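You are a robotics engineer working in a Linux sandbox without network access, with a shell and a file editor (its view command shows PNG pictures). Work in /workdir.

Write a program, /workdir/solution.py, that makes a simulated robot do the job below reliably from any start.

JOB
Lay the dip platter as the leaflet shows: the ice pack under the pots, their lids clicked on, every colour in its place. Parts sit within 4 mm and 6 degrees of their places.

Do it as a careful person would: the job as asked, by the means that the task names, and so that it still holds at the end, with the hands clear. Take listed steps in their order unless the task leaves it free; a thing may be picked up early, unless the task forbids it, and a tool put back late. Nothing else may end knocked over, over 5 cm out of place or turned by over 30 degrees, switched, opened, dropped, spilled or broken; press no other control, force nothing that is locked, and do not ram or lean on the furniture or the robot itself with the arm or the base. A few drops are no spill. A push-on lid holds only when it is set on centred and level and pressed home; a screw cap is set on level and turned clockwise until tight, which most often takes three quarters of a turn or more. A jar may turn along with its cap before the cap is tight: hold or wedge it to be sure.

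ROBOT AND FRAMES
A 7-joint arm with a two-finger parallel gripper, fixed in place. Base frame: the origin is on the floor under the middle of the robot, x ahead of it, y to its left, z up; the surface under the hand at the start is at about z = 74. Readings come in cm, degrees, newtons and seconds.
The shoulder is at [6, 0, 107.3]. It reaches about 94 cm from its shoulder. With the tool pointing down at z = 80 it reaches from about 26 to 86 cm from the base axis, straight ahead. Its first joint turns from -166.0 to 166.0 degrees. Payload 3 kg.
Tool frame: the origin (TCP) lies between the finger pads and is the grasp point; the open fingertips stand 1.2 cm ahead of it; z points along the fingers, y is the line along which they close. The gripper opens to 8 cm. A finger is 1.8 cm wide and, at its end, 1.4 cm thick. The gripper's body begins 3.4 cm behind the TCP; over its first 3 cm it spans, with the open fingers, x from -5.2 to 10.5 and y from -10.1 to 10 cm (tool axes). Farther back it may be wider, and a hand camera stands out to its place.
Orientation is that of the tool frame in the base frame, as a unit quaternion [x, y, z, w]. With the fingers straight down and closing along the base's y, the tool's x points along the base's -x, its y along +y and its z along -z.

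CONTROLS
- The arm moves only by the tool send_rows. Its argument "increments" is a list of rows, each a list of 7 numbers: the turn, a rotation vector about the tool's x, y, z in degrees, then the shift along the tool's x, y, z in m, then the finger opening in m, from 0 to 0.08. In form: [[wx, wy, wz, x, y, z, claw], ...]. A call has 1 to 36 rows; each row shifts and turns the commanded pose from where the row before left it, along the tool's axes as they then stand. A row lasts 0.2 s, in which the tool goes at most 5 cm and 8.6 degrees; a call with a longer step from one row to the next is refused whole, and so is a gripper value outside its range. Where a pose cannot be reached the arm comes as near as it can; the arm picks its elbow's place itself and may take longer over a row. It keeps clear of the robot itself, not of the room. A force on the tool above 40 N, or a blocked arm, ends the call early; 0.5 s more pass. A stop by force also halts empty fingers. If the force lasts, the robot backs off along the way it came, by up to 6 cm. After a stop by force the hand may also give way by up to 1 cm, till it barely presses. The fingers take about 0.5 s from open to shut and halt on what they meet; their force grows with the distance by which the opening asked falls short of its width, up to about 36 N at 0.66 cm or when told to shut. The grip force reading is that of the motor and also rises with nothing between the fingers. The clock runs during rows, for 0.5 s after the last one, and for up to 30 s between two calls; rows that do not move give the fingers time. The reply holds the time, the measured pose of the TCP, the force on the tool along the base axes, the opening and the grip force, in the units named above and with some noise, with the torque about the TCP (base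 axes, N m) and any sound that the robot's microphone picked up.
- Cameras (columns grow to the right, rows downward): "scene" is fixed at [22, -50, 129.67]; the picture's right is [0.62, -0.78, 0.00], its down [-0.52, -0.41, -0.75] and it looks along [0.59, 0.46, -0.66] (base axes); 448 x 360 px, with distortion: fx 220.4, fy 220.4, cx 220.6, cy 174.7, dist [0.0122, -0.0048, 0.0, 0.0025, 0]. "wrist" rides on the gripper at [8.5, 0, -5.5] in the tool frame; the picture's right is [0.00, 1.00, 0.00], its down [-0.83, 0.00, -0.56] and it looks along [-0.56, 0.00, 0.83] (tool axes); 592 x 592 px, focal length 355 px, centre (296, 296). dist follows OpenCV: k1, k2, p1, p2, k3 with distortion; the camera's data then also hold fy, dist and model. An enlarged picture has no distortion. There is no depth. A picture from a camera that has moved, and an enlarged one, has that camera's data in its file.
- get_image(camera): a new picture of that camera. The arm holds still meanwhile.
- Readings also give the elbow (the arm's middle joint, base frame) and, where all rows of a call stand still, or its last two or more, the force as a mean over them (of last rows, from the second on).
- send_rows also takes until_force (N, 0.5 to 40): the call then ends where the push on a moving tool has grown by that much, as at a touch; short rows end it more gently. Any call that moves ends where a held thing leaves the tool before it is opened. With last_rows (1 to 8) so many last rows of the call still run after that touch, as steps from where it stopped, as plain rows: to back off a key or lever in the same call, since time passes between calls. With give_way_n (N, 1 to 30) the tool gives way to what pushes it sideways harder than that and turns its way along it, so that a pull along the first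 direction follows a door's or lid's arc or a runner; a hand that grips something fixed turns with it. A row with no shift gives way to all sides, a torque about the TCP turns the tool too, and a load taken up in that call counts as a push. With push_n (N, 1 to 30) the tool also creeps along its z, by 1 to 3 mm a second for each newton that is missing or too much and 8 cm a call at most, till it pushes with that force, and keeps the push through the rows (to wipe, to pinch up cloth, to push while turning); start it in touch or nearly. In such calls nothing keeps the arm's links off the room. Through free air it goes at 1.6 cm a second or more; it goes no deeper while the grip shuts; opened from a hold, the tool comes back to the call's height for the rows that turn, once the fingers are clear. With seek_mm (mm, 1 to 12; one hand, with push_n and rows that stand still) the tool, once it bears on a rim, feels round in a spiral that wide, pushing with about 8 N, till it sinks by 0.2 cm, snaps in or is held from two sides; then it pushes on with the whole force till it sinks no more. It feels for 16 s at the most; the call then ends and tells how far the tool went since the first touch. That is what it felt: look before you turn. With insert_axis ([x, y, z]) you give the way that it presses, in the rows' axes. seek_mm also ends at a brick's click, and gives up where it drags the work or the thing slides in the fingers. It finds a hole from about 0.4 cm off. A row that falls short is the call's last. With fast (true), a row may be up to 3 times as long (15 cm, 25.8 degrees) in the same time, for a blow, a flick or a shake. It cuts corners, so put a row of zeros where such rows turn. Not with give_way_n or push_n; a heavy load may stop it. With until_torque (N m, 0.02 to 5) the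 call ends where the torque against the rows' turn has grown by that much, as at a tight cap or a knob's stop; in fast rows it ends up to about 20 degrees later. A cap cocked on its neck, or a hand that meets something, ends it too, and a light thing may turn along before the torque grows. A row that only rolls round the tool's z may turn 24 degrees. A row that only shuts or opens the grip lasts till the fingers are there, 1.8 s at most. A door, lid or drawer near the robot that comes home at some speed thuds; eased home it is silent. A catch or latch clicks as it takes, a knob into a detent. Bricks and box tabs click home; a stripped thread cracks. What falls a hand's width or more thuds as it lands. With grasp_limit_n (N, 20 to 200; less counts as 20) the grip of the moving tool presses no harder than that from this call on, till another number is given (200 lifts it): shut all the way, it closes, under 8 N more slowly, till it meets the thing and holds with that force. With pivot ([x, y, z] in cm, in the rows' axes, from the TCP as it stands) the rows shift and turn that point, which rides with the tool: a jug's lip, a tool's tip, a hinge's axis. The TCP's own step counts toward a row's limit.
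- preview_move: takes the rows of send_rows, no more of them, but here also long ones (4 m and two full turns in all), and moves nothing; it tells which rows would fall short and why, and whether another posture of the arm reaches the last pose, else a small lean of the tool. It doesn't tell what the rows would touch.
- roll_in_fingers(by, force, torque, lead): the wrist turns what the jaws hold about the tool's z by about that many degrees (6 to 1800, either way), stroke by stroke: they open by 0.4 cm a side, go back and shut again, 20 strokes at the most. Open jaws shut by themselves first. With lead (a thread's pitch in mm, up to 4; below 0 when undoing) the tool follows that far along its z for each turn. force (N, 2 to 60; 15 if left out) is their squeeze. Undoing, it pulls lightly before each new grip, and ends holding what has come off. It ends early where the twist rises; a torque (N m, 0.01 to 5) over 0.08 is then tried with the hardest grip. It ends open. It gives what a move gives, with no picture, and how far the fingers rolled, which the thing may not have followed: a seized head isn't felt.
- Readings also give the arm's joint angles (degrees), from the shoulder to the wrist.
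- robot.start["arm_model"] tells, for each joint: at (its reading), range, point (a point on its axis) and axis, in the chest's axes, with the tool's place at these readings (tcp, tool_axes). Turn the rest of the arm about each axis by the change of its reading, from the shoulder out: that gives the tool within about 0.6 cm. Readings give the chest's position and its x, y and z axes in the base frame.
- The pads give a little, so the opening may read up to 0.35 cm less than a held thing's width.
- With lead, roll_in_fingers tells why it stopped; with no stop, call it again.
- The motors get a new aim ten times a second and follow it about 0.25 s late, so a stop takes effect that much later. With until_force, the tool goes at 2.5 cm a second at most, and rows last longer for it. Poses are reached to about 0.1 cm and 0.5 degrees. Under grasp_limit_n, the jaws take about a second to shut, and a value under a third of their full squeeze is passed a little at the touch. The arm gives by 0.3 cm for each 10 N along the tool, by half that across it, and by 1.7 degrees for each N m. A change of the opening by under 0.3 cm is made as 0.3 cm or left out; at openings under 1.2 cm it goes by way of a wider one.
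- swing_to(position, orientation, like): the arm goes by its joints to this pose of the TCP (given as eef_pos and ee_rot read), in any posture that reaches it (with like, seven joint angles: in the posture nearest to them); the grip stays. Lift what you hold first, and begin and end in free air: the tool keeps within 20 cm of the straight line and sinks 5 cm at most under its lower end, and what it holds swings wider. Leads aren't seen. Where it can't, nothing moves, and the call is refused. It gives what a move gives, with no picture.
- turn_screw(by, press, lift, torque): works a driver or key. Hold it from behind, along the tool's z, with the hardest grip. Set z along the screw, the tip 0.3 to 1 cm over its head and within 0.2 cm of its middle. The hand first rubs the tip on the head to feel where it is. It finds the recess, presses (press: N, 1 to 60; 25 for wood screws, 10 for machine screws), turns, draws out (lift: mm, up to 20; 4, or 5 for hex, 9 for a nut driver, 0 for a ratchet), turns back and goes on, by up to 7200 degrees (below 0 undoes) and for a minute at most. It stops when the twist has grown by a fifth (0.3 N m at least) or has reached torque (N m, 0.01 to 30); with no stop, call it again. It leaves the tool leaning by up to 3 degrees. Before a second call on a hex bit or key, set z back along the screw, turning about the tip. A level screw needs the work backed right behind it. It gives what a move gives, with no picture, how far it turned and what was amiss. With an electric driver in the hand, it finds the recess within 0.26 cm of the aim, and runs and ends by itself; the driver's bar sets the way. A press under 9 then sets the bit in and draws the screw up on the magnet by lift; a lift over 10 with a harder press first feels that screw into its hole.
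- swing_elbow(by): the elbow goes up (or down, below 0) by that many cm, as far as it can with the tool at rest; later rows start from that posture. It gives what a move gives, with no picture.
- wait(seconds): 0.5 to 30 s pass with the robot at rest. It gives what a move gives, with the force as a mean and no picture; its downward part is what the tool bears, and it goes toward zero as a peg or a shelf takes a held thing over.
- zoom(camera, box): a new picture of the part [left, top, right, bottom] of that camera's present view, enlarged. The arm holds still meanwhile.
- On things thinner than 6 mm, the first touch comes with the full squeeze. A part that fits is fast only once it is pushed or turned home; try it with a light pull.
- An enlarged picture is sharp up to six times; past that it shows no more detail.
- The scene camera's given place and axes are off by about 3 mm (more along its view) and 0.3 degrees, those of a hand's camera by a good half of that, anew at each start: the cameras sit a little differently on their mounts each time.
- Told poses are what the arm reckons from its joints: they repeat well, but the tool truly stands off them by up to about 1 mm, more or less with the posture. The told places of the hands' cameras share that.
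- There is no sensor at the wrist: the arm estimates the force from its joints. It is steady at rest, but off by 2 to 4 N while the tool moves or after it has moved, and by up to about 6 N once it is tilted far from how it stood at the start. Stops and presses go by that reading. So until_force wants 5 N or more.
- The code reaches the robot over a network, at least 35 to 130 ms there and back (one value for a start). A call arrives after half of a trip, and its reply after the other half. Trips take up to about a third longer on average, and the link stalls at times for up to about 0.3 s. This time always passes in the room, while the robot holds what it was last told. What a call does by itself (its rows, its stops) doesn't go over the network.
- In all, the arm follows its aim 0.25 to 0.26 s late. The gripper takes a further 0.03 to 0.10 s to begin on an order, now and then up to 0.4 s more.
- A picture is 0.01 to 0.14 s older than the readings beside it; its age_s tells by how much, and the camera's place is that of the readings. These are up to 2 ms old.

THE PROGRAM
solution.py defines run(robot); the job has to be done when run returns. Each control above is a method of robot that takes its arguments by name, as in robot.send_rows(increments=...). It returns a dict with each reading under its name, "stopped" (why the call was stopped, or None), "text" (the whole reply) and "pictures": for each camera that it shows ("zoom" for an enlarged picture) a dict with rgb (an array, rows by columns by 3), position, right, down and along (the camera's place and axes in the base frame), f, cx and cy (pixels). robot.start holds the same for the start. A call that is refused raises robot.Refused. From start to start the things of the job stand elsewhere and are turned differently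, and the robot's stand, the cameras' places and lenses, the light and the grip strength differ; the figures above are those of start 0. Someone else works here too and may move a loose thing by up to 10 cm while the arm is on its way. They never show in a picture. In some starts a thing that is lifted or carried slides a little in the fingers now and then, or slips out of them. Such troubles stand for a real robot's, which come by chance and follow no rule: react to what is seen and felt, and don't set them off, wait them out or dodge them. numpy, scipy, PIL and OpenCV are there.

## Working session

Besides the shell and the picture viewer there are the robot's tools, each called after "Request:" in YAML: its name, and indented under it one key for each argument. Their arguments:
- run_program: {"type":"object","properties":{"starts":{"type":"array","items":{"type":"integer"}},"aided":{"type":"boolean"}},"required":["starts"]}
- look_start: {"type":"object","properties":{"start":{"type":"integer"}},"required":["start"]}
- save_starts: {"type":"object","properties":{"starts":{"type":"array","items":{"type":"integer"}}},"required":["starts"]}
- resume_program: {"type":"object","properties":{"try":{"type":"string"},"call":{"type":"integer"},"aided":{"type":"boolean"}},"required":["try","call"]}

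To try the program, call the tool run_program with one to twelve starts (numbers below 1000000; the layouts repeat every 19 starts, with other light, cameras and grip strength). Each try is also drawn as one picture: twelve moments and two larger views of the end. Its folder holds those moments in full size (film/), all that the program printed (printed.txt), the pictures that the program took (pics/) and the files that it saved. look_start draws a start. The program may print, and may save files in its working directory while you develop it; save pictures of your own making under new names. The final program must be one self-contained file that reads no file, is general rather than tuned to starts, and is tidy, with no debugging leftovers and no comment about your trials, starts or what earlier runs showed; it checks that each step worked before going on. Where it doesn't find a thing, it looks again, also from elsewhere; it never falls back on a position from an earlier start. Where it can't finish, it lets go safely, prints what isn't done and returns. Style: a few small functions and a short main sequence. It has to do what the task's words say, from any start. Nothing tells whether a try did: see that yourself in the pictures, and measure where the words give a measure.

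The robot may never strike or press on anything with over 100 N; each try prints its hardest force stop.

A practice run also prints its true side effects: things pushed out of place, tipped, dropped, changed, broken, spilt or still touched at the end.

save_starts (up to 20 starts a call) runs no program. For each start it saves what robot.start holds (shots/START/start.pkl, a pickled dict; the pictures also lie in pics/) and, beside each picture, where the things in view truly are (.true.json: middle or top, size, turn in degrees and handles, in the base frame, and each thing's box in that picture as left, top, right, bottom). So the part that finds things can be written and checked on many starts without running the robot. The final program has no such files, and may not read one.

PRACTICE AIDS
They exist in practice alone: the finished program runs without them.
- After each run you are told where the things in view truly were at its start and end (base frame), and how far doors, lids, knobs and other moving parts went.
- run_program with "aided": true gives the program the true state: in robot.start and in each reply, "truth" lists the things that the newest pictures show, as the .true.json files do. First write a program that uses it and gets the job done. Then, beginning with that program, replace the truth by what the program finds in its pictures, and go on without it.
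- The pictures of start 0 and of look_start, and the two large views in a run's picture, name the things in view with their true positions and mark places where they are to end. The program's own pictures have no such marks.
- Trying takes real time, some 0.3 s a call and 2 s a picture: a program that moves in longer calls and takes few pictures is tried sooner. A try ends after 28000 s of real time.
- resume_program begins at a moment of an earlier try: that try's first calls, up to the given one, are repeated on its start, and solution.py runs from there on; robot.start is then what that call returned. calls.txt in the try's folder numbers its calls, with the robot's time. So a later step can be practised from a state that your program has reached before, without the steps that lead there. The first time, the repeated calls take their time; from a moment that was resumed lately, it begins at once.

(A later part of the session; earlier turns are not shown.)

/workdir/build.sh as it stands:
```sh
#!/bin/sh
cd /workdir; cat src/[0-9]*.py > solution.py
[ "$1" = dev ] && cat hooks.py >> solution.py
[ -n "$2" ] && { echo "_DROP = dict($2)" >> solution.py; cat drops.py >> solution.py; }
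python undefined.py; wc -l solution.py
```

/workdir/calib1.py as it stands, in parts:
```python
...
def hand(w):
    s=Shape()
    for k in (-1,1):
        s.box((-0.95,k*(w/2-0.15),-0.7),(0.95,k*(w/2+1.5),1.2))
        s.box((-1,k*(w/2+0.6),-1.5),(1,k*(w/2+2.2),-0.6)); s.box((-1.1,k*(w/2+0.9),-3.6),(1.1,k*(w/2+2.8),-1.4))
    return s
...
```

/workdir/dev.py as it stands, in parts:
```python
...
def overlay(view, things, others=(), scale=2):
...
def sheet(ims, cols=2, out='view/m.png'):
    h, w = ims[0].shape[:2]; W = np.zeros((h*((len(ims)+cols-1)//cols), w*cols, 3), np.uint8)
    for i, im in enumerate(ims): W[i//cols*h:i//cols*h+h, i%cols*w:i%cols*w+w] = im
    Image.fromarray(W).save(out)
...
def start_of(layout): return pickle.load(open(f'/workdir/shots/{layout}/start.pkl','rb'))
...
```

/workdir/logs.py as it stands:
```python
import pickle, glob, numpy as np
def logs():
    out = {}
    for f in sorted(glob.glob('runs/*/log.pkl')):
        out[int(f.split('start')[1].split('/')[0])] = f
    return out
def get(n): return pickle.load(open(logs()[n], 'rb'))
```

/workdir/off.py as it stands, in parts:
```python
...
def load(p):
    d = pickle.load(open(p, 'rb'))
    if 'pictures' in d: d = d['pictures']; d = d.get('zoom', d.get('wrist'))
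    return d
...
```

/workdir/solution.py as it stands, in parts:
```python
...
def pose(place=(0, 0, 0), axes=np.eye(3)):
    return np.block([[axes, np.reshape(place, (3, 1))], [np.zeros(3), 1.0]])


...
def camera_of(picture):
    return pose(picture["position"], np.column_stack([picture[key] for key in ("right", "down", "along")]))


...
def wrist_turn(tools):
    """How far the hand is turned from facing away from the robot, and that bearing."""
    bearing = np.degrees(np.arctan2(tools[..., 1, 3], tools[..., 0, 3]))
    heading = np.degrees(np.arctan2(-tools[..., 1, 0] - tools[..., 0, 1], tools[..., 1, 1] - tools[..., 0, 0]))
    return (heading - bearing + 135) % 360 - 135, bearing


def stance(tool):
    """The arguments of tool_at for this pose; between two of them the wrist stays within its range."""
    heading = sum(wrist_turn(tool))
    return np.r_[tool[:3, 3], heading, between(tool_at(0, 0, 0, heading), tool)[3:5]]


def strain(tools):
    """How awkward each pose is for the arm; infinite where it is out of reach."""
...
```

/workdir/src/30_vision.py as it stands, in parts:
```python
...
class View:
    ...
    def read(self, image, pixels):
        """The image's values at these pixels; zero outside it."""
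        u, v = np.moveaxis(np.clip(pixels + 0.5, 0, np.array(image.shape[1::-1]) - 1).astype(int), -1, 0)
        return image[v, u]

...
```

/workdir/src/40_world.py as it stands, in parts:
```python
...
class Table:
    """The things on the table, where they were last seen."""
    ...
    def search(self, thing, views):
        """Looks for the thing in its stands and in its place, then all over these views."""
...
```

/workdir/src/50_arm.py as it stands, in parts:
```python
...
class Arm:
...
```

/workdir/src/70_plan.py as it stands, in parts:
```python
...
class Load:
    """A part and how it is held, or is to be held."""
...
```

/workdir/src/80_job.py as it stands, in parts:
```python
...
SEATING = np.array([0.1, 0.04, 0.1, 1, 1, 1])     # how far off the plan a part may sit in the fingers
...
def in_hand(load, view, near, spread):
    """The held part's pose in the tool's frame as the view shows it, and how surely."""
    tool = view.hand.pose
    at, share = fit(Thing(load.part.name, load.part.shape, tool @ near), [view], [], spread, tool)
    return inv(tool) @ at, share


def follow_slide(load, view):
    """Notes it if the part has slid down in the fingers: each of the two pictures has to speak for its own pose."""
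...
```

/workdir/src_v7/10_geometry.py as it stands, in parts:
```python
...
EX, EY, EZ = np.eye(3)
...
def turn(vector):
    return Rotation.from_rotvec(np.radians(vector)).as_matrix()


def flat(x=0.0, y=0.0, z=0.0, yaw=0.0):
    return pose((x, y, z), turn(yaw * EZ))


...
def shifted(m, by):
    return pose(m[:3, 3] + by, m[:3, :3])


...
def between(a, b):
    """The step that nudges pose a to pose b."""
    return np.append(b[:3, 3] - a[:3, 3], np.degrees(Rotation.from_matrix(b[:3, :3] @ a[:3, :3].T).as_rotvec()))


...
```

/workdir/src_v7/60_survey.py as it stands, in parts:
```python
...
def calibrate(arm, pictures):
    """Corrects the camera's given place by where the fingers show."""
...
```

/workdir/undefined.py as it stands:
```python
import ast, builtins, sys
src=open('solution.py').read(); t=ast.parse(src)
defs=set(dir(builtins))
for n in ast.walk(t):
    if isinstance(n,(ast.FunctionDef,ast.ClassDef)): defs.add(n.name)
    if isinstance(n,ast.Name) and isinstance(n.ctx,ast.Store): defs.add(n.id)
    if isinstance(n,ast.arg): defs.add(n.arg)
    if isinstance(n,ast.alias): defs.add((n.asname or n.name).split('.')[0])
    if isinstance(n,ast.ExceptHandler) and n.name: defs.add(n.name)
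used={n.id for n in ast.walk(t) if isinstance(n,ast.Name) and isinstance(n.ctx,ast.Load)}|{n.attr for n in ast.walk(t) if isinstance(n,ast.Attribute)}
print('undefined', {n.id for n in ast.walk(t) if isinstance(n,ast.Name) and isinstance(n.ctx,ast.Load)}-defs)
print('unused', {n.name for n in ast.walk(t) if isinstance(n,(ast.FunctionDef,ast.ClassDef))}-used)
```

Request:
run_program:
  starts: [103,104,105,106]
  aided: true

```text
start 103: the program ran to its end; ended at 893 s after 575 calls; force stops 0; side effects: none; picture: runs/035_start103/film.png
truly, at the start (base frame, cm): bamboo platter middle [47.8, 55.6, 76.4], turned -45.0 degrees; ice pack middle [25.2, 76.2, 75.7], turned -45.0 degrees; pot holder middle [31.5, 82.4, 77.2], turned -45.0 degrees; blue dip pot middle [69.2, 47.4, 77.4], turned -39.0 degrees; green dip pot middle [73.1, 41.3, 77.4], turned -45.0 degrees; red dip pot middle [81.8, 40.3, 77.1], turned -38.0 degrees; dip spoon middle [83.2, 31.5, 80.4], turned -45.0 degrees; dip spoon middle [77.9, 26.2, 80.4], turned -45.0 degrees; white divider middle [16.3, 76.4, 76.2], turned -45.0 degrees; white divider middle [25.5, 67.2, 76.2], turned -45.0 degrees; white divider middle [13.4, 73.5, 76.2], turned -45.0 degrees; white divider middle [22.6, 64.3, 76.2], turned -45.0 degrees; carrot bundle middle [62.7, 27.4, 76.5], turned -45.0 degrees; cucumber bundle middle [66.4, 19.9, 76.5], turned 43.0 degrees; red pepper bundle middle [58.8, 31.3, 76.5], turned -45.0 degrees; white radish bundle middle [54.9, 35.1, 76.5], turned -45.0 degrees
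truly, at the end (base frame, cm): bamboo platter middle [47.8, 55.6, 76.4], turned -45.0 degrees; ice pack middle [51.5, 59.2, 75.7], turned -44.0 degrees; pot holder middle [51.5, 59.1, 79.4], turned -45.0 degrees; blue dip pot middle [51.6, 59.1, 79.2], turned -11.0 degrees; green dip pot middle [45.4, 65.2, 79.2], turned -3.0 degrees; red dip pot middle [57.7, 52.9, 79.2], turned 95.0 degrees; dip spoon middle [54.7, 56.1, 82.2], turned -45.0 degrees; dip spoon middle [48.4, 62.2, 82.2], turned -45.0 degrees; white divider middle [39.0, 57.9, 76.2], turned -135.0 degrees; white divider middle [42.8, 54.3, 76.2], turned -135.0 degrees; white divider middle [46.5, 50.4, 76.2], turned -135.0 degrees; white divider middle [50.2, 46.8, 76.2], turned -135.0 degrees; carrot bundle middle [37.1, 59.8, 76.5], turned -45.0 degrees; cucumber bundle middle [40.9, 56.1, 76.6], turned 135.0 degrees; red pepper bundle middle [44.5, 52.3, 76.5], turned -45.0 degrees; white radish bundle middle [48.3, 48.6, 76.5], turned -45.0 degrees
The platter is laid.
pics 93 calls 575 real 1150

start 104: the program ran to its end; ended at 879 s after 577 calls; force stops 0; side effects: none; picture: runs/035_start104/film.png
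truly, at the start (base frame, cm): bamboo platter middle [68.1, 10.5, 76.4], turned -90.0 degrees; ice pack middle [66.7, 41.0, 75.7], turned -90.0 degrees; pot holder middle [75.5, 41.0, 77.2], turned -90.0 degrees; blue dip pot middle [75.9, -10.0, 77.4], turned -90.0 degrees; green dip pot middle [75.9, -17.5, 77.4], turned -90.0 degrees; red dip pot middle [81.1, -24.7, 77.2], turned 54.0 degrees; dip spoon middle [76.1, -31.5, 80.4], turned -90.0 degrees; dip spoon middle [68.6, -31.5, 80.4], turned -90.0 degrees; white divider middle [60.5, 47.5, 76.2], turned -90.0 degrees; white divider middle [60.5, 34.5, 76.2], turned -90.0 degrees; white divider middle [56.5, 47.5, 76.2], turned -90.0 degrees; white divider middle [56.5, 34.5, 76.2], turned -90.0 degrees; carrot bundle middle [58.7, -20.0, 76.5], turned -90.0 degrees; cucumber bundle middle [45.8, -16.7, 75.7], turned 75.0 degrees; red pepper bundle middle [58.7, -14.5, 76.5], turned -90.0 degrees; white radish bundle middle [58.7, -9.0, 76.5], turned -90.0 degrees
truly, at the end (base frame, cm): bamboo platter middle [68.1, 10.5, 76.4], turned -90.0 degrees; ice pack middle [73.1, 10.5, 75.7], turned -90.0 degrees; pot holder middle [73.1, 10.5, 79.4], turned -90.0 degrees; blue dip pot middle [73.2, 10.6, 79.2], turned -70.0 degrees; green dip pot middle [73.0, 19.2, 79.2], turned -87.0 degrees; red dip pot middle [73.1, 1.6, 79.2], turned 108.0 degrees; dip spoon middle [73.1, 6.0, 82.2], turned -89.0 degrees; dip spoon middle [73.1, 14.8, 82.2], turned -90.0 degrees; white divider middle [63.4, 18.5, 76.2], turned -180.0 degrees; white divider middle [63.5, 13.2, 76.2], turned -180.0 degrees; white divider middle [63.4, 2.6, 76.2], turned 180.0 degrees; white divider middle [63.5, 7.9, 76.2], turned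 -180.0 degrees; carrot bundle middle [63.6, 21.1, 76.5], turned -90.0 degrees; cucumber bundle middle [63.6, 15.8, 76.5], turned 90.0 degrees; red pepper bundle middle [63.4, 10.5, 76.5], turned -90.0 degrees; white radish bundle middle [63.5, 5.2, 76.6], turned -90.0 degrees
The platter is laid.
pics 93 calls 577 real 1141

start 105: the program ran to its end; ended at 1150 s after 716 calls; force stops 0; side effects: none; picture: runs/035_start105/film.png
truly, at the start (base frame, cm): bamboo platter middle [51.3, 52.0, 76.4], turned -45.0 degrees; ice pack middle [28.8, 72.6, 75.7], turned -45.0 degrees; pot holder middle [35.0, 78.8, 77.2], turned -45.0 degrees; blue dip pot middle [71.3, 43.1, 77.4], turned -45.0 degrees; green dip pot middle [76.7, 37.8, 77.4], turned -45.0 degrees; red dip pot middle [86.1, 35.5, 77.2], turned -136.0 degrees; dip spoon middle [86.7, 28.0, 80.4], turned -45.0 degrees; dip spoon middle [81.4, 22.7, 80.4], turned -45.0 degrees; white divider middle [19.8, 72.8, 76.2], turned -45.0 degrees; white divider middle [29.0, 63.6, 76.2], turned -45.0 degrees; white divider middle [17.0, 70.0, 76.2], turned -45.0 degrees; white divider middle [26.2, 60.8, 76.2], turned -45.0 degrees; carrot bundle middle [67.0, 20.8, 76.5], turned -143.0 degrees; cucumber bundle middle [57.7, 17.0, 75.7], turned -148.0 degrees; red pepper bundle middle [62.4, 27.7, 76.5], turned -45.0 degrees; white radish bundle middle [58.5, 31.6, 76.5], turned -45.0 degrees
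truly, at the end (base frame, cm): bamboo platter middle [51.3, 52.0, 76.4], turned -45.0 degrees; ice pack middle [55.0, 55.7, 75.7], turned -45.0 degrees; pot holder middle [55.0, 55.5, 79.4], turned -45.0 degrees; blue dip pot middle [54.9, 55.3, 79.2], turned -67.0 degrees; green dip pot middle [48.8, 61.5, 79.2], turned 36.0 degrees; red dip pot middle [61.2, 49.4, 79.2], turned 16.0 degrees; dip spoon middle [58.1, 52.3, 82.2], turned -45.0 degrees; dip spoon middle [51.8, 58.5, 82.2], turned -45.0 degrees; white divider middle [42.4, 54.3, 76.2], turned -135.0 degrees; white divider middle [46.2, 50.6, 76.2], turned -135.0 degrees; white divider middle [50.0, 46.9, 76.2], turned -135.0 degrees; white divider middle [53.6, 43.1, 76.2], turned -135.0 degrees; carrot bundle middle [40.6, 56.2, 76.5], turned -45.0 degrees; cucumber bundle middle [44.4, 52.4, 76.5], turned -45.0 degrees; red pepper bundle middle [48.1, 48.7, 76.5], turned -45.0 degrees; white radish bundle middle [51.8, 44.9, 76.5], turned -45.0 degrees
red pot: the fingers met something
lid: the fingers met something
The platter is laid.
pics 119 calls 716 real 1426

start 106: the program ran to its end; ended at 1073 s after 673 calls; force stops 0; side effects: none; picture: runs/035_start106/film.png
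truly, at the start (base frame, cm): bamboo platter middle [68.1, 20.5, 76.4], turned -90.0 degrees; ice pack middle [66.7, 51.0, 75.7], turned -90.0 degrees; pot holder middle [75.5, 51.0, 77.2], turned -90.0 degrees; blue dip pot middle [75.9, 0.0, 77.4], turned -90.0 degrees; green dip pot middle [75.9, -7.5, 77.4], turned -90.0 degrees; red dip pot middle [78.6, -14.9, 77.4], turned 116.0 degrees; dip spoon middle [76.1, -21.5, 80.4], turned -90.0 degrees; dip spoon middle [68.6, -21.5, 80.4], turned -90.0 degrees; white divider middle [60.5, 57.5, 76.2], turned -90.0 degrees; white divider middle [60.5, 44.5, 76.2], turned -90.0 degrees; white divider middle [56.5, 57.5, 76.2], turned -90.0 degrees; white divider middle [56.5, 44.5, 76.2], turned -90.0 degrees; carrot bundle middle [45.1, -8.6, 75.7], turned -37.0 degrees; cucumber bundle middle [58.7, -21.0, 76.5], turned -90.0 degrees; red pepper bundle middle [47.2, -18.3, 75.7], turned -144.0 degrees; white radish bundle middle [58.7, 1.0, 76.5], turned -90.0 degrees
truly, at the end (base frame, cm): bamboo platter middle [68.1, 20.5, 76.4], turned -90.0 degrees; pot holder middle [73.2, 20.6, 79.4], turned 90.0 degrees; blue dip pot middle [73.1, 20.5, 79.2], turned -88.0 degrees; green dip pot middle [73.2, 29.4, 79.2], turned -84.0 degrees; red dip pot middle [73.3, 11.9, 79.2], turned -120.0 degrees; dip spoon middle [73.3, 16.2, 82.2], turned -90.0 degrees; dip spoon middle [73.2, 24.8, 82.2], turned -90.0 degrees; white divider middle [63.5, 28.5, 76.2], turned -180.0 degrees; white divider middle [63.4, 23.1, 76.2], turned -180.0 degrees; white divider middle [63.4, 17.9, 76.2], turned -180.0 degrees; white divider middle [63.4, 12.6, 76.2], turned -180.0 degrees; carrot bundle middle [63.5, 31.1, 76.5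], turned -91.0 degrees; cucumber bundle middle [63.5, 25.8, 76.5], turned -90.0 degrees; red pepper bundle middle [63.5, 20.5, 76.5], turned -90.0 degrees; white radish bundle middle [63.5, 15.3, 76.6], turned -90.0 degrees; baby corn bundle middle [63.5, 10.0, 76.6], turned -88.0 degrees
ice pack: the fingers met something
The platter is laid.
pics 110 calls 673 real 1336
```

```bash
cd /workdir && cat > t_pose.py <<'E'
import sys,json,glob
from solution import *
np.set_printoptions(precision=2,suppress=True,linewidth=200)
run=sys.argv[1]
def cam(n):
    j=json.load(open(f'runs/{run}/pics/{n:03d}_wrist.json')); return camera_of(j)
mount=pose((8.5,0,-5.5),np.column_stack([(0,1,0),(-0.83,0,-0.56),(-0.56,0,0.83)]))
for n in map(int,sys.argv[2:]):
    t=cam(n)@inv(mount); t[:3,:3]=Rotation.from_matrix(t[:3,:3]).as_matrix()
    print(n,stance(t),wrist_turn(t),strain(t[None]))
E
python t_pose.py 034_start103 378 386 393 401 414; grep -n -E "plan spoon|lower|go_in|inhand" runs/035_start103/log.txt | grep -A4 "plan spoon" | head -30; python - <<'E'
import cv2,numpy as np
ims=[cv2.imread(f'/workdir/runs/034_start103/pics/{n}_wrist.png')[100:560,150:560] for n in (386,393,401)]
cv2.imwrite('/workdir/view/m.png',np.hstack(ims))
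E
awk 'NR>=336 && NR<=372' runs/034_start103/calls.txt | tr '\n' ';'
```

```text
378 [ 77.96  26.21  89.91 -44.94  -0.19  -0.09] (np.float64(-63.51739572329208), np.float64(18.579958651841036)) [0.18]
386 [ 77.82  26.31  83.16 -44.99  -0.15  -0.14] (np.float64(-63.67505370034249), np.float64(18.68245973499127)) [0.18]
393 [ 48.47  62.24  93.61 -45.01  -0.16  -0.18] (np.float64(-97.09894935114708), np.float64(52.09099116872441)) [0.42]
401 [77.9  26.25 89.73 -0.12  0.02 -0.22] (np.float64(-18.744484298268205), np.float64(18.62478760662415)) [0.02]
414 [ 13.58  55.19 103.12  45.18 -17.53  17.45] (np.float64(-30.991559202255075), np.float64(76.17410405798206)) [3.16]
142: 43 c284 t449 plan spoon  pick [-45.   0.  -0.] put [-45.   0.   0.] open 1.9
144: 44 c288 t459 plan spoon  pick [-45.   0.  -0.] put [-45.   0.   0.] open 1.9
146: 44 c292 t466   lower (np.float64(3.0), 0.4) left 0.09 F [-1.   1.3  0.6]
147: 46 c302 t478   inhand [0.41, 0.47, 0.45, 0.51, 0.54, 0.55]  w 0.78 ERR [0.03 0.06 0.03] yaw 0.1 tilt 0/1
149: 46 c306 t487   lower (np.float32(5.0000415),) left 0.11 F [0.9 0.6 4.5]
150: 46 c306 t487   go_in 0.1100414848327631 dz 0.03
154: 47 c310 t492 plan spoon  pick [ 45.  11. -11.] put [ 45.  11. -11.] open 3.4
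156: 48 c314 t501 plan spoon  pick [ 45.  11. -11.] put [ 45.  11. -11.] open 3.4
157: 48 c318 t508   lower (np.float64(3.0), 0.4) left 0.04 F [-3.3  1.3  2.1]
158: 50 c328 t520   inhand [0.46, 0.74, 0.42, 0.52, 0.82, 0.82]  w 2.28 ERR [-0.11 -0.06  0.01] yaw -0.0 tilt 0/0
160: 50 c332 t529   lower (np.float32(5.0000405),) left 0.09 F [-1.5  2.   0.9]
161: 50 c332 t529   go_in 0.09004053115845068 dz 0.02
336 556.3 s wait;337 556.4 s get_image;338 558.7 s send_rows;339 559.6 s send_rows;340 560.6 s send_rows;341 562.7 s send_rows;342 563.7 s send_rows;343 564.7 s wait;344 564.8 s get_image;345 566.1 s send_rows;346 567.2 s send_rows;347 571.5 s send_rows;348 572.7 s send_rows;349 574.4 s send_rows;350 575.5 s wait;351 575.5 s get_image;352 577.5 s send_rows;353 581.9 s send_rows;354 585.0 s swing_to;355 585.9 s send_rows;356 592.3 s send_rows;357 593.3 s wait;358 593.4 s get_image;359 595.3 s send_rows;360 596.3 s send_rows;361 597.3 s send_rows;362 600.4 s send_rows;363 601.4 s send_rows;364 603.7 s send_rows;365 604.6 s send_rows;366 607.0 s send_rows;367 608.1 s send_rows;368 609.2 s send_rows;369 615.5 s send_rows;370 616.5 s wait;371 616.6 s get_image;372 617.6 s send_rows;
```

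View /workdir/view/m.png

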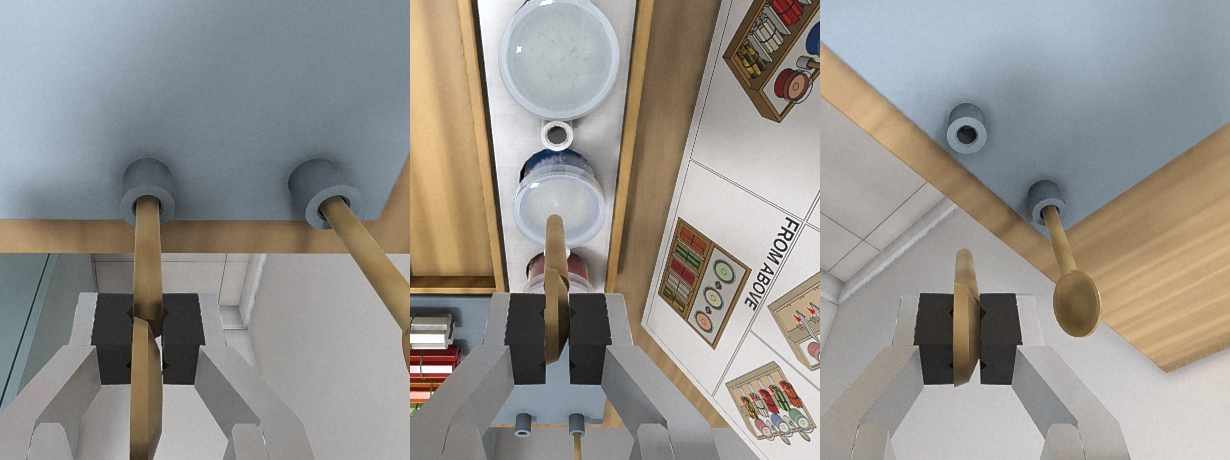

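```bash
cd /workdir && cat > t_slips.py <<'E'
import glob,re,collections,sys
stat=collections.defaultdict(lambda:collections.Counter())
for f in sorted(glob.glob('runs/*/log.txt')):
    L=open(f).read().split('\n'); cur=None
    for i,l in enumerate(L):
        m=re.search(r'plan (.+?) (PARK)? ?pick \[(.*?)\] put \[(.*?)\] open ([\d.]+)',l)
        if m: cur=(m.group(1).split()[-1],m.group(5),m.group(2)); done=False
        if cur and not done:
            ev=None
            if 'DROP' in l: done=True; continue
            if 'inhand' in l: ev='slid' if 'SLID' in l else 'ok'
            elif 'slipped' in l: ev='out'
            if ev:
                done=True; stat[cur[0]+(' '+cur[1] if cur[0]=='spoon' else '')][ev]+=1
                if ev!='ok' and (cur[0]=='spoon' or len(sys.argv)>1): print(f.split('/')[1],cur,ev,re.sub(r'inhand \[.*?\]','',l)[:130])
for k,v in sorted(stat.items()): print(k,dict(v))
E
python t_slips.py 1
```

```text
020_start39 ('divider', '1.4', None) slid  67 c422 t664    SLID [ 0.58  0.    0.14  0.01  5.22 -0.16] w 0.32 ERR [-0.47  0.03 -0.32] yaw 0.6 tilt 5/1
020_start40 ('spoon', '1.7', None) slid  44 c289 t467    SLID [ 0.42  0.28  0.07 -1.77  2.56 -0.16] w 0.64 ERR [-0.04 -0.3   0.97] yaw 0.4 tilt 3/1
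020_start40 ('bundle', '3.9', None) out  83 c524 t824   !! pick_up it slipped out of the fingers
020_start46 ('divider', '1.4', None) slid  61 c395 t616    SLID [ 0.27 -0.01  0.07  0.34 -0.43 -0.15] w 0.3 ERR [-0.18 -0.    0.22] yaw 0.5 tilt 1/0
020_start46 ('bundle', '3.9', None) slid  77 c491 t752    SLID [ 0.12  0.    0.2  -0.   -1.4   0.03] w 3.37 ERR [-0.11  0.03 -0.03] yaw 0.1 tilt 1/1
020_start48 ('pack', '6.0', None) out  10 c44 t98   !! put_down it slipped out of the fingers
021_start39 ('divider', '1.4', None) slid  64 c404 t648    SLID [ 0.05 -0.   -0.16  0.14 -0.3  -0.08] w 0.32 ERR [-0.14  0.08  0.03] yaw 0.1 tilt 0/1
021_start39 ('divider', '1.4', None) slid  69 c433 t691    SLID [ 0.05 -0.   -0.32 -0.03 -1.94  0.12] w 0.32 ERR [-0.27  0.01  0.11] yaw 0.2 tilt 2/0
021_start39 ('divider', '1.4', None) slid  75 c465 t750    SLID [-0.16 -0.   -0.11  0.05 -2.21  0.05] w 0.32 ERR [-0.21  0.02 -0.07] yaw -0.3 tilt 2/0
021_start41 ('divider', '1.4', None) slid  51 c339 t538    SLID [ 0.09 -0.01 -0.34  0.06 -1.82 -0.11] w 0.34 ERR [-0.14  0.02  0.38] yaw 0.5 tilt 2/0
021_start44 ('divider', '1.4', None) slid  78 c477 t736    SLID [-0.01  0.   -0.54  0.07 -4.08 -0.23] w 0.32 ERR [-0.12  0.07  0.55] yaw 0.6 tilt 4/0
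021_start48 ('spoon', '1.7', None) out  83 c499 t902   !! put_down it slipped out of the fingers
021_start48 ('bundle', '4.3', None) slid 126 c727 t1300    SLID [ 0.5  -0.    0.47 -0.01  2.85 -0.39] w 3.34 
021_start48 ('bundle', '4.3', None) slid 134 c777 t1372    SLID [ 0.11  0.01  0.29 -0.07  0.28  0.07] w 3.2 ERR [-0.19 -0.23 -0.04] yaw -0.3 tilt 1/0
022_start42 ('bundle', '4.3', None) out  88 c557 t868   !! put_down it slipped out of the fingers
022_start43 ('bundle', '4.3', None) slid  88 c546 t864    SLID [ 0.  -0.   0.2  0.   0.  -0. ] w 3.2 ERR [ 0.07  0.06 -0.11] yaw 0.2 tilt 1/0
022_start43 ('bundle', '4.3', None) slid  92 c570 t899    SLID [ 0.  -0.   0.2  0.   0.  -0. ] w 3.35 ERR [ 0.08  0.05 -0.13] yaw -0.1 tilt 0/1
022_start65 ('pack', '6.0', None) slid  11 c47 t102    SLID [ 0.05  0.    0.35  0.    0.   -0.  ] w 5.56 ERR [ 0.08  0.03 -0.04] yaw 0.1 tilt 1/0
022_start65 ('divider', '1.4', None) out  79 c512 t828   !! put_down it slipped out of the fingers
022_start67 ('spoon', '1.7', None) out  73 c500 t812   !! put_down it slipped out of the fingers
022_start67 ('spoon', '3.4', None) out  83 c552 t903   !! put_down it slipped out of the fingers
022_start67 ('spoon', '3.4', None) out 101 c647 t1076   !! put_down it slipped out of the fingers
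023_start52 ('bundle', '3.9', None) out 252 c1321 t2266   !! put_down it slipped out of the fingers
023_start52 ('bundle', '4.3', None) slid 281 c1474 t2520    SLID [ 0.   -0.    0.45  0.    0.   -0.  ] w 3.36 ERR [0.03 0.12 0.05] yaw -0.0 tilt 0/0
023_start52 ('bundle', '4.3', None) out 288 c1519 t2588   !! put_down it slipped out of the fingers
026_start47 ('holder', '2.8', 'PARK') out  28 c125 t236   !! put_down it slipped out of the fingers
026_start47 ('divider', '1.4', None) slid 710 c3339 t6825    SLID [-0.2   0.    1.44 -0.   -0.    0.  ] w 0.29 ERR [-0.11 -0.04 -0.04] yaw 0.1 tilt 0/7
026_start47 ('divider', '1.4', None) out 717 c3386 t6899   !! put_down it slipped out of the fingers
026_start47 ('bundle', '3.9', None) slid 827 c3981 t8009    SLID [ 0.   0.   0.5 -0.   0.  -0. ] w 3.34 ERR [ 0.05 -0.01  0.  ] yaw 0.4 tilt 0/0
026_start47 ('bundle', '4.3', None) out 930 c4535 t8962   !! put_down it slipped out of the fingers
026_start47 ('bundle', '4.3', None) out 940 c4582 t9047   !! pick_up it slipped out of the fingers
027_start54 ('spoon', '4.4', 'PARK') slid 261 c1427 t2575    SLID [ 0.   0.   0.2 -0.  -0.   0. ] w 2.26 ERR [0.23 0.16 0.47] yaw 0.2 tilt 90/79
027_start54 ('spoon', '4.4', 'PARK') slid 265 c1452 t2610    SLID [ 0.  -0.   0.5  0.   0.  -0. ] w 2.26 ERR [ 0.22  0.13 -0.51] yaw 0.2 tilt 90/90
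027_start56 ('spoon', '1.9', None) out 201 c1115 t1940   !! put_down it slipped out of the fingers
030_start58 ('pot', '5.8', None) out  21 c102 t196   !! pick_up it slipped out of the fingers
030_start58 ('bundle', '4.3', None) slid 158 c827 t1630    SLID [-0.   -0.    0.25  0.    0.    0.  ] w 3.37 
030_start63 ('pot', '5.8', None) out  29 c159 t284   !! put_down it slipped out of the fingers
032_start59 ('divider', '4.8', 'PARK') slid 339 c1771 t3431    SLID [ 0.11 -0.    0.14  0.02  0.04 -0.01] w 2.68 ERR [ 0.02  0.01 -0.27] yaw -66.4 tilt 90/90
032_start60 ('spoon', '2.9', None) out 130 c760 t1648   !! put_down it slipped out of the fingers
032_start60 ('divider', '2.4', None) slid 279 c1530 t3133    SLID [ 0.08  0.    0.59  0.   -0.   -0.  ] w 0.36 ERR [-0.03 -0.08 -0.32] yaw 0.0 tilt 0/2
032_start61 ('pot', '5.8', None) out  39 c214 t366   !! put_down it slipped out of the fingers
032_start61 ('divider', '1.4', None) out 218 c1144 t2153   !! put_down it slipped out of the fingers
032_start61 ('divider', '4.8', 'PARK') out 258 c1343 t2517   !! pick_up it slipped out of the fingers
032_start61 ('divider', '2.4', None) out 321 c1654 t3116   !! put_down it slipped out of the fingers
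032_start62 ('spoon', '4.4', None) out 141 c787 t1452   !! pick_up it slipped out of the fingers
033_start64 ('divider', '1.4', None) slid 173 c938 t1775    SLID [-0.08  0.    0.23  0.08  0.07  0.14] w 0.31 ERR [-0.    0.05  0.06] yaw 0.3 tilt 0/0
035_start103 ('divider', '1.4', None) slid  69 c437 t687    SLID [ 0.11 -0.01  1.47  0.16 -1.   -0.07] w 0.31 ERR [-0.17 -0.07  0.08] yaw -0.1 tilt 1/2
bundle {'ok': 157, 'out': 6, 'slid': 8}
divider {'ok': 166, 'slid': 12, 'out': 5}
holder {'ok': 49, 'out': 1}
lid {'ok': 142}
pack {'ok': 40, 'out': 1, 'slid': 1}
pot {'ok': 143, 'out': 3}
spoon 1.1 {'ok': 3}
spoon 1.7 {'ok': 20, 'slid': 1, 'out': 2}
spoon 1.8 {'ok': 2}
spoon 1.9 {'ok': 24, 'out': 1}
spoon 2.9 {'ok': 62, 'out': 1}
spoon 3.4 {'ok': 14, 'out': 2}
spoon 4.4 {'ok': 58, 'slid': 2, 'out': 1}
```

```bash
cd /workdir && ./build.sh && cat dev.py | head -70; ls *.py
```

```text
undefined set()
unused {'__init__', 'run'}
1628 solution.py
import glob, pickle, json, time, sys, os
for f in sorted(glob.glob('/workdir/src/[0-9]*.py')): exec(compile(open(f).read(), f, 'exec'))
from PIL import Image
from logs import get
np.set_printoptions(precision=2, suppress=True, linewidth=170)
CAM = pose((8.5,0,-5.5), np.array([[0,1,0],[-0.8267,0,-0.5626],[-0.5626,0,0.8267]]).T)
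def overlay(view, things, others=(), scale=2):
    im = cv2.resize(np.clip(view.rgb,0,255).astype(np.uint8), None, fx=scale, fy=scale, interpolation=cv2.INTER_CUBIC)
    for t in things:
        eye = carry(inv(t.pose), view.camera[:3,3]); p, w, ok, _ = t.shape.outline(eye)
        ok &= ~t.shape.hides(eye, p, -0.05); P = carry(t.pose, p[ok])
        P = P[~view.hidden(P, [o for o in list(things)+list(others) if o is not t] + [view.hand]*(t.name!='fingers'))]
        for a in view.project(P):
            if abs(a).max() < 3000: cv2.circle(im, tuple(np.round(((a+.5)*scale-.5)*16).astype(int)), 20, (255,0,255), -1, cv2.LINE_AA, 4)
    return im
def sheet(ims, cols=2, out='view/m.png'):
    h, w = ims[0].shape[:2]; W = np.zeros((h*((len(ims)+cols-1)//cols), w*cols, 3), np.uint8)
    for i, im in enumerate(ims): W[i//cols*h:i//cols*h+h, i%cols*w:i%cols*w+w] = im
    Image.fromarray(W).save(out)
def truth(layout):
    T = []
    for f in ('scene', 'wrist'):
        for t in json.load(open(f'/workdir/shots/{layout}/pics/000_{f}.true.json'))['things']:
            if not any(t['name']==u['name'] and t['centre']==u['centre'] for u in T): T.append(t)
    return T
def start_of(layout): return pickle.load(open(f'/workdir/shots/{layout}/start.pkl','rb'))
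def reading(s): return pose(s['eef_pos'], Rotation.from_quat(s['ee_rot']).as_matrix())
def tpose(t): return flat(t['centre'][0], t['centre'][1], t['foot_top_z'][0], t['yaw']+90)
def load_v(run, n):
    d = pickle.load(open(glob.glob(f'/workdir/runs/{run}*')[0] + '/v%03d.pkl' % n, 'rb')); pic = dict(d['pic'], rgb=cv2.imdecode(d['jpg'], 1))
    cam = camera_of(pic); v = View(pic, cam @ d['fix'], cam @ inv(d['mount']), d['width'], d['gain']); tb = Table()
    for t, p, (b, pl) in zip(tb.things, d['poses'], d['places']):
        t.pose, t.place = p, pl; t.base = None if b is None else tb.things[b]
    return v, tb, d
def crop(v, point, half, size=400, im=None, scale=1):
    c = v.project(np.array(point, float)); im = np.clip(v.rgb, 0, 255).astype(np.uint8) if im is None else im
    k = size / (2 * half); M = np.array([[k / scale, 0, size / 2 - k * c[0]], [0, k / scale, size / 2 - k * c[1]]])
    return cv2.warpAffine(im, M, (size, size), flags=cv2.INTER_CUBIC)
c_finger.py
c_holder.py
c_plat.py
c_right.py
calib1.py
collect.py
dev.py
dev7.py
drops.py
e1.py
ed.py
ex1.py
ex2.py
ex3.py
ex4.py
ex5.py
exlib.py
hooks.py
lib0.py
logs.py
mk_resume.py
mont.py
off.py
q.py
q2.py
sheet.py
solution.py
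sub.py
t_acc.py
t_all.py
t_base.py
t_bun.py
t_catch.py
t_chain.py
t_close.py
t_col.py
t_div.py
t_div7.py
t_edge.py
t_far.py
t_fing.py
t_first.py
t_h.py
t_leaf.py
t_lost.py
t_lost7.py
t_mc.py
t_parts.py
t_plan.py
t_pose.py
t_reach.py
t_ring.py
t_sl.py
t_slips.py
t_sp.py
t_stuck.py
t_surv.py
t_up.py
t_v.py
t_x.py
t_y.py
undefined.py
```

```bash
cd /workdir && cat > plain.py <<'E'
from dev import *
class Fake:
    def __init__(s, start): s.start = start
def pic_of(run, n):
    j = json.load(open(f'/workdir/runs/{run}/pics/{n:03d}_wrist.json')); j['rgb'] = np.array(Image.open(f'/workdir/runs/{run}/pics/{n:03d}_wrist.png'))[..., :3]; return j
def arm_of(run):
    s = start_of(0); arm = Arm(Fake(s)); pics = [pic_of(run, n) for n in (5, 9, 12)]
    calibrate(arm, pics); return arm
def view_of(arm, run, n, width):
    arm.width = width; return arm.view_of(pic_of(run, n))
E
cat > t_hand.py <<'E'
from plain import *
run='034_start103'; arm=arm_of(run); sp=Table().parts['spoons'][0]
v0,v1,v2=view_of(arm,run,386,0.78),view_of(arm,run,393,0.66),view_of(arm,run,401,0.66)
at=inv(v0.hand.pose)@flat(77.9,26.2,74.8,45); print(at)
load=Load(sp,at,0.88,1.9,flat(),view=v0)
old,q=in_hand(load,v0,at,SEATING); print(between(at,old),q)
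for v in v1,v2:
    print('slides',[round(in_hand(load,v,shifted(old,far*EZ),SEATING/10)[1],2) for far in np.arange(0,3,0.2)])
    t=time.time()
    res=[(in_hand(load,v,pose(axes=turn(a*EY))@shifted(old,far*EZ),(0.1,0.04,0.1,1,3,1)),far,a) for far in np.arange(0,3,0.3) for a in range(-30,31,10)]
    res.sort(key=lambda r:-r[0][1]); print(time.time()-t)
    for r in res[:6]: print(round(r[0][1],2),r[1:],between(old,r[0][0]))
    v.best=res[0][0][0]
l2=copy(load); follow_slide(l2,v1); print('follow',between(at,l2.pose))
ims=[]
for v,p in (v0,old),(v1,v1.best),(v2,v2.best):
    sp.pose=v.hand.pose@p; ims.append(overlay(v,[sp])[500:1130,400:800])
sheet(ims,3)
E
python t_hand.py
```

```text
[[ 0.    1.    0.   -0.1 ]
 [ 1.   -0.   -0.    0.02]
 [-0.    0.   -1.    8.32]
 [ 0.    0.    0.    1.  ]]
[ 0.    0.02 -0.   -0.33 -0.   -0.21] 0.4340006640328728
slides [np.float64(0.18), np.float64(0.18), np.float64(0.18), np.float64(0.19), np.float64(0.19), np.float64(0.2), np.float64(0.2), np.float64(0.19), np.float64(0.21), np.float64(0.22), np.float64(0.23), np.float64(0.23), np.float64(0.2), np.float64(0.18), np.float64(0.17)]
0.5631382465362549
0.51 (np.float64(2.4), -20) [ -3.67  -0.14   1.72   0.72 -20.07   0.02]
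0.51 (np.float64(2.6999999999999997), -20) [ -3.77  -0.15   2.     0.71 -20.09  -0.01]
0.51 (np.float64(2.1), -20) [ -3.56  -0.14   1.44   0.8  -20.06   0.02]
0.47 (np.float64(1.7999999999999998), -20) [ -3.47  -0.14   1.15   0.78 -20.11   0.15]
0.46 (np.float64(1.5), -20) [ -3.35  -0.13   0.88   0.77 -19.98   0.16]
0.45 (np.float64(2.6999999999999997), -30) [ -4.44  -0.12   1.73   0.58 -24.08  -0.03]
slides [np.float64(0.14), np.float64(0.14), np.float64(0.16), np.float64(0.16), np.float64(0.17), np.float64(0.17), np.float64(0.15), np.float64(0.16), np.float64(0.17), np.float64(0.18), np.float64(0.2), np.float64(0.19), np.float64(0.17), np.float64(0.17), np.float64(0.16)]
0.5271241664886475
0.56 (np.float64(2.1), -30) [ -5.17  -0.17   0.67   0.84 -29.92   0.23]
0.49 (np.float64(1.7999999999999998), -30) [ -5.    -0.17   0.41   0.85 -29.77   0.24]
0.49 (np.float64(2.6999999999999997), -30) [ -5.49  -0.18   1.18   0.87 -30.     0.24]
0.49 (np.float64(2.4), -30) [ -5.33  -0.18   0.92   0.89 -29.97   0.24]
0.47 (np.float64(1.5), -30) [ -4.85  -0.16   0.16   0.84 -29.75   0.15]
0.46 (np.float64(1.2), -30) [ -4.72  -0.16  -0.11   0.87 -29.87   0.15]
follow [ 0.  0.  0.  0.  0. -0.]
```

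View /workdir/view/m.png

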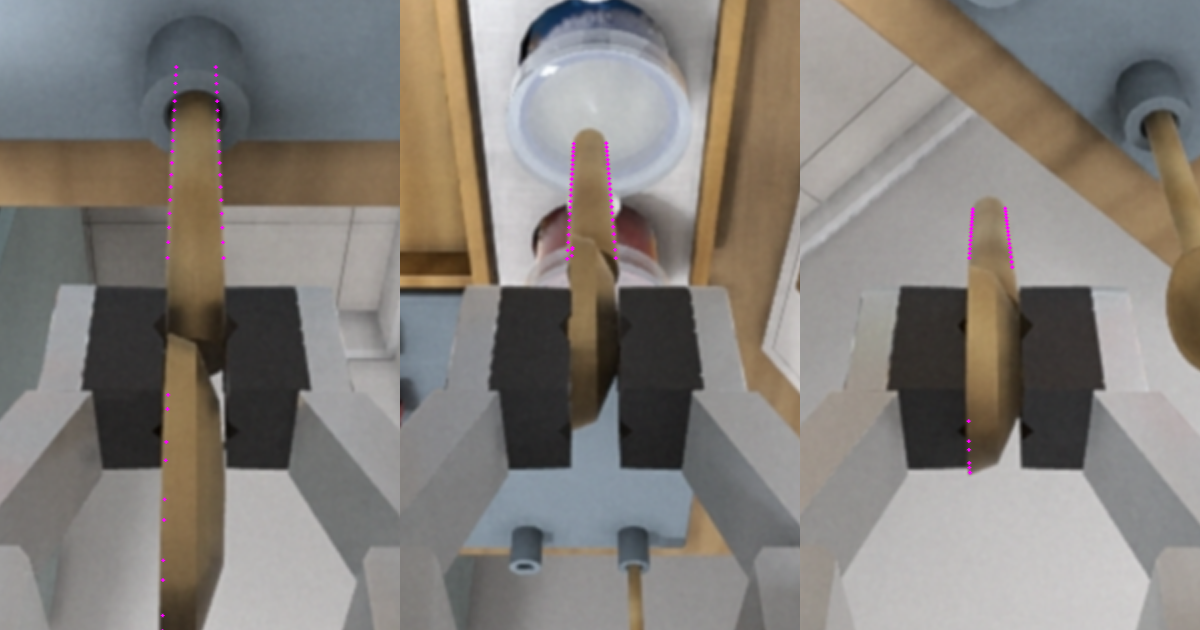

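```bash
cd /workdir && cat > t_ratio.py <<'E'
import glob,re,collections,numpy as np
R=collections.defaultdict(list)
for f in sorted(glob.glob('runs/0[23][2-9]*/log.txt')+glob.glob('runs/03[01]*/log.txt')):
    cur=None
    for l in open(f):
        m=re.search(r'plan (.+?) (PARK)? ?pick \[(.*?)\] put \[(.*?)\] open ([\d.]+)',l)
        if m: cur=(m.group(1).split()[-1],m.group(5),m.group(2))
        m=re.search(r'inhand \[(.*?)\](.*)',l)
        if m and cur:
            s=[float(x) for x in m.group(1).split(',')]
            if len(s)==6: R[cur[0]].append((s[5]/max(s[1],0.01),s[1],s[5],f.split('/')[1],l[:4],cur[1:],m.group(2)[:75]))
for k,v in R.items():
    v.sort(); print(k,len(v),np.percentile([x[0] for x in v],[1,5,25,50]).round(2),'old share',np.percentile([x[1] for x in v],[1,5,50]).round(2))
    for x in v[:(9 if k=='spoon' else 3)]: print('    %.2f'%x[0],*x[1:])
E
python t_ratio.py
```

```text
pack 29 [0.99 0.99 1.01 1.02] old share [0.03 0.03 0.82]
    0.98 0.65 0.64 033_start69  40  ('7.5', None)   w 5.59 ERR [-0.13  0.12 -0.04] yaw -0.2 tilt 0/1
    0.99 0.83 0.82 026_start53  14  ('6.0', None)   w 5.59 ERR [0.02 0.12 0.16] yaw -0.2 tilt 0/2
    1.00 0.82 0.82 026_start51  14  ('6.0', None)   w 5.59 ERR [0.01 0.11 0.23] yaw 0.0 tilt 0/0
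holder 43 [0.6  0.76 0.94 0.97] old share [0.17 0.18 0.91]
    0.53 0.92 0.49 032_start61  20  ('2.8', None)   w 1.66 ERR [ 0.37 -0.01 -0.02] yaw -6.2 tilt 1/0
    0.68 0.92 0.63 032_start61  21  ('2.8', None)   w 1.66 ERR [ 0.4   0.04 -0.06] yaw -5.9 tilt 1/0
    0.74 0.92 0.68 032_start61  19  ('2.8', None)   w 1.66 ERR [ 0.31 -0.04 -0.07] yaw -5.8 tilt 1/1
pot 96 [0.95 0.99 1.01 1.05] old share [0.18 0.33 0.75]
    0.93 0.42 0.39 030_start86  62  ('6.8', None)   w 4.67 ERR [-0.03  0.03  0.47] yaw -54.9 tilt 0/25
    0.95 0.41 0.39 030_start86  63  ('6.8', None)   w 4.67 ERR [0.   0.06 0.42] yaw -54.9 tilt 1/24
    0.95 0.41 0.39 030_start86  64  ('6.8', None)   w 4.67 ERR [-0.07  0.11  0.43] yaw -55.1 tilt 1/21
lid 155 [0.86 0.89 0.93 0.96] old share [0.28 0.34 0.87]
    0.71 0.94 0.67 033_start66  48  ('6.5', None)   w 5.41 
    0.85 0.95 0.81 035_start105  67  ('6.5', None)   w 5.42 
    0.86 0.86 0.74 032_start62  38  ('6.5', None)   w 5.44 
spoon 171 [0.58 0.78 0.97 1.13] old share [0.17 0.22 0.51]
    0.53 0.62 0.33 027_start57 102  ('2.9', 'PARK')   w 0.76 ERR [-0.09 -0.22  0.13] yaw 0.4 tilt 90/90
    0.57 0.67 0.38 027_start54 261  ('4.4', 'PARK')  SLID [ 0.   0.   0.2 -0.  -0.   0. ] w 2.26 ERR [0.23 0.16 0.47] yaw 0.2 t
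    0.58 0.69 0.4 027_start54 277  ('4.4', 'PARK')   w 2.26 ERR [ 0.23  0.15 -0.02] yaw -0.1 tilt 90/90
    0.66 0.74 0.49 027_start57 106  ('4.4', 'PARK')   w 2.23 ERR [0.22 0.03 0.17] yaw -0.7 tilt 90/90
    0.69 0.55 0.38 027_start54 127  ('4.4', 'PARK')   w 2.23 ERR [-0.01 -0.09 -0.14] yaw 0.2 tilt 90/90
    0.74 0.73 0.54 027_start54 273  ('4.4', 'PARK')   w 2.26 ERR [0.24 0.22 0.01] yaw 1.2 tilt 90/90
    0.76 0.45 0.34 027_start54  87  ('2.9', 'PARK')   w 0.78 ERR [-0.06 -0.1   0.13] yaw 41.8 tilt 106/104
    0.76 0.78 0.59 032_start60 193  ('2.9', 'PARK')   w 0.77 ERR [-0.03 -0.16  0.15] yaw -0.4 tilt 90/90
    0.76 0.75 0.57 027_start54 269  ('4.4', 'PARK')   w 2.26 ERR [ 0.3   0.14 -0.  ] yaw -0.5 tilt 90/90
divider 191 [0.81 0.87 0.98 1.05] old share [0.31 0.32 0.8 ]
    0.77 0.83 0.64 026_start47 710  ('1.4', None)  SLID [-0.2   0.    1.44 -0.   -0.    0.  ] w 0.29 ERR [-0.11 -0.04 -0.04] 
    0.79 0.53 0.42 026_start47 712  ('1.4', None)   w 0.29 ERR [-0.08 -0.01 -0.41] yaw 0.2 tilt 0/8
    0.81 0.64 0.52 026_start47 711  ('1.4', None)  SLID [-0.05 -0.    0.4   0.    0.    0.  ] w 0.29 ERR [-0.11 -0.03 -0.36] 
bundle 116 [0.87 0.99 1.03 1.09] old share [0.27 0.31 0.58]
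    0.85 0.67 0.57 026_start47 905  ('4.3', None)   w 3.23 ERR [-0.07 -0.1  -0.1 ] yaw -0.2 tilt 0/5
    0.86 0.42 0.36 033_start69 302  ('5.3', None)   w 3.08 ERR [ 0.2  -0.22  1.77] yaw 12.3 tilt 0/47
    0.95 0.75 0.71 026_start50 633  ('4.3', None)   w 3.38 ERR [-0.03 -0.02  0.02] yaw 0.0 tilt 0/0
```

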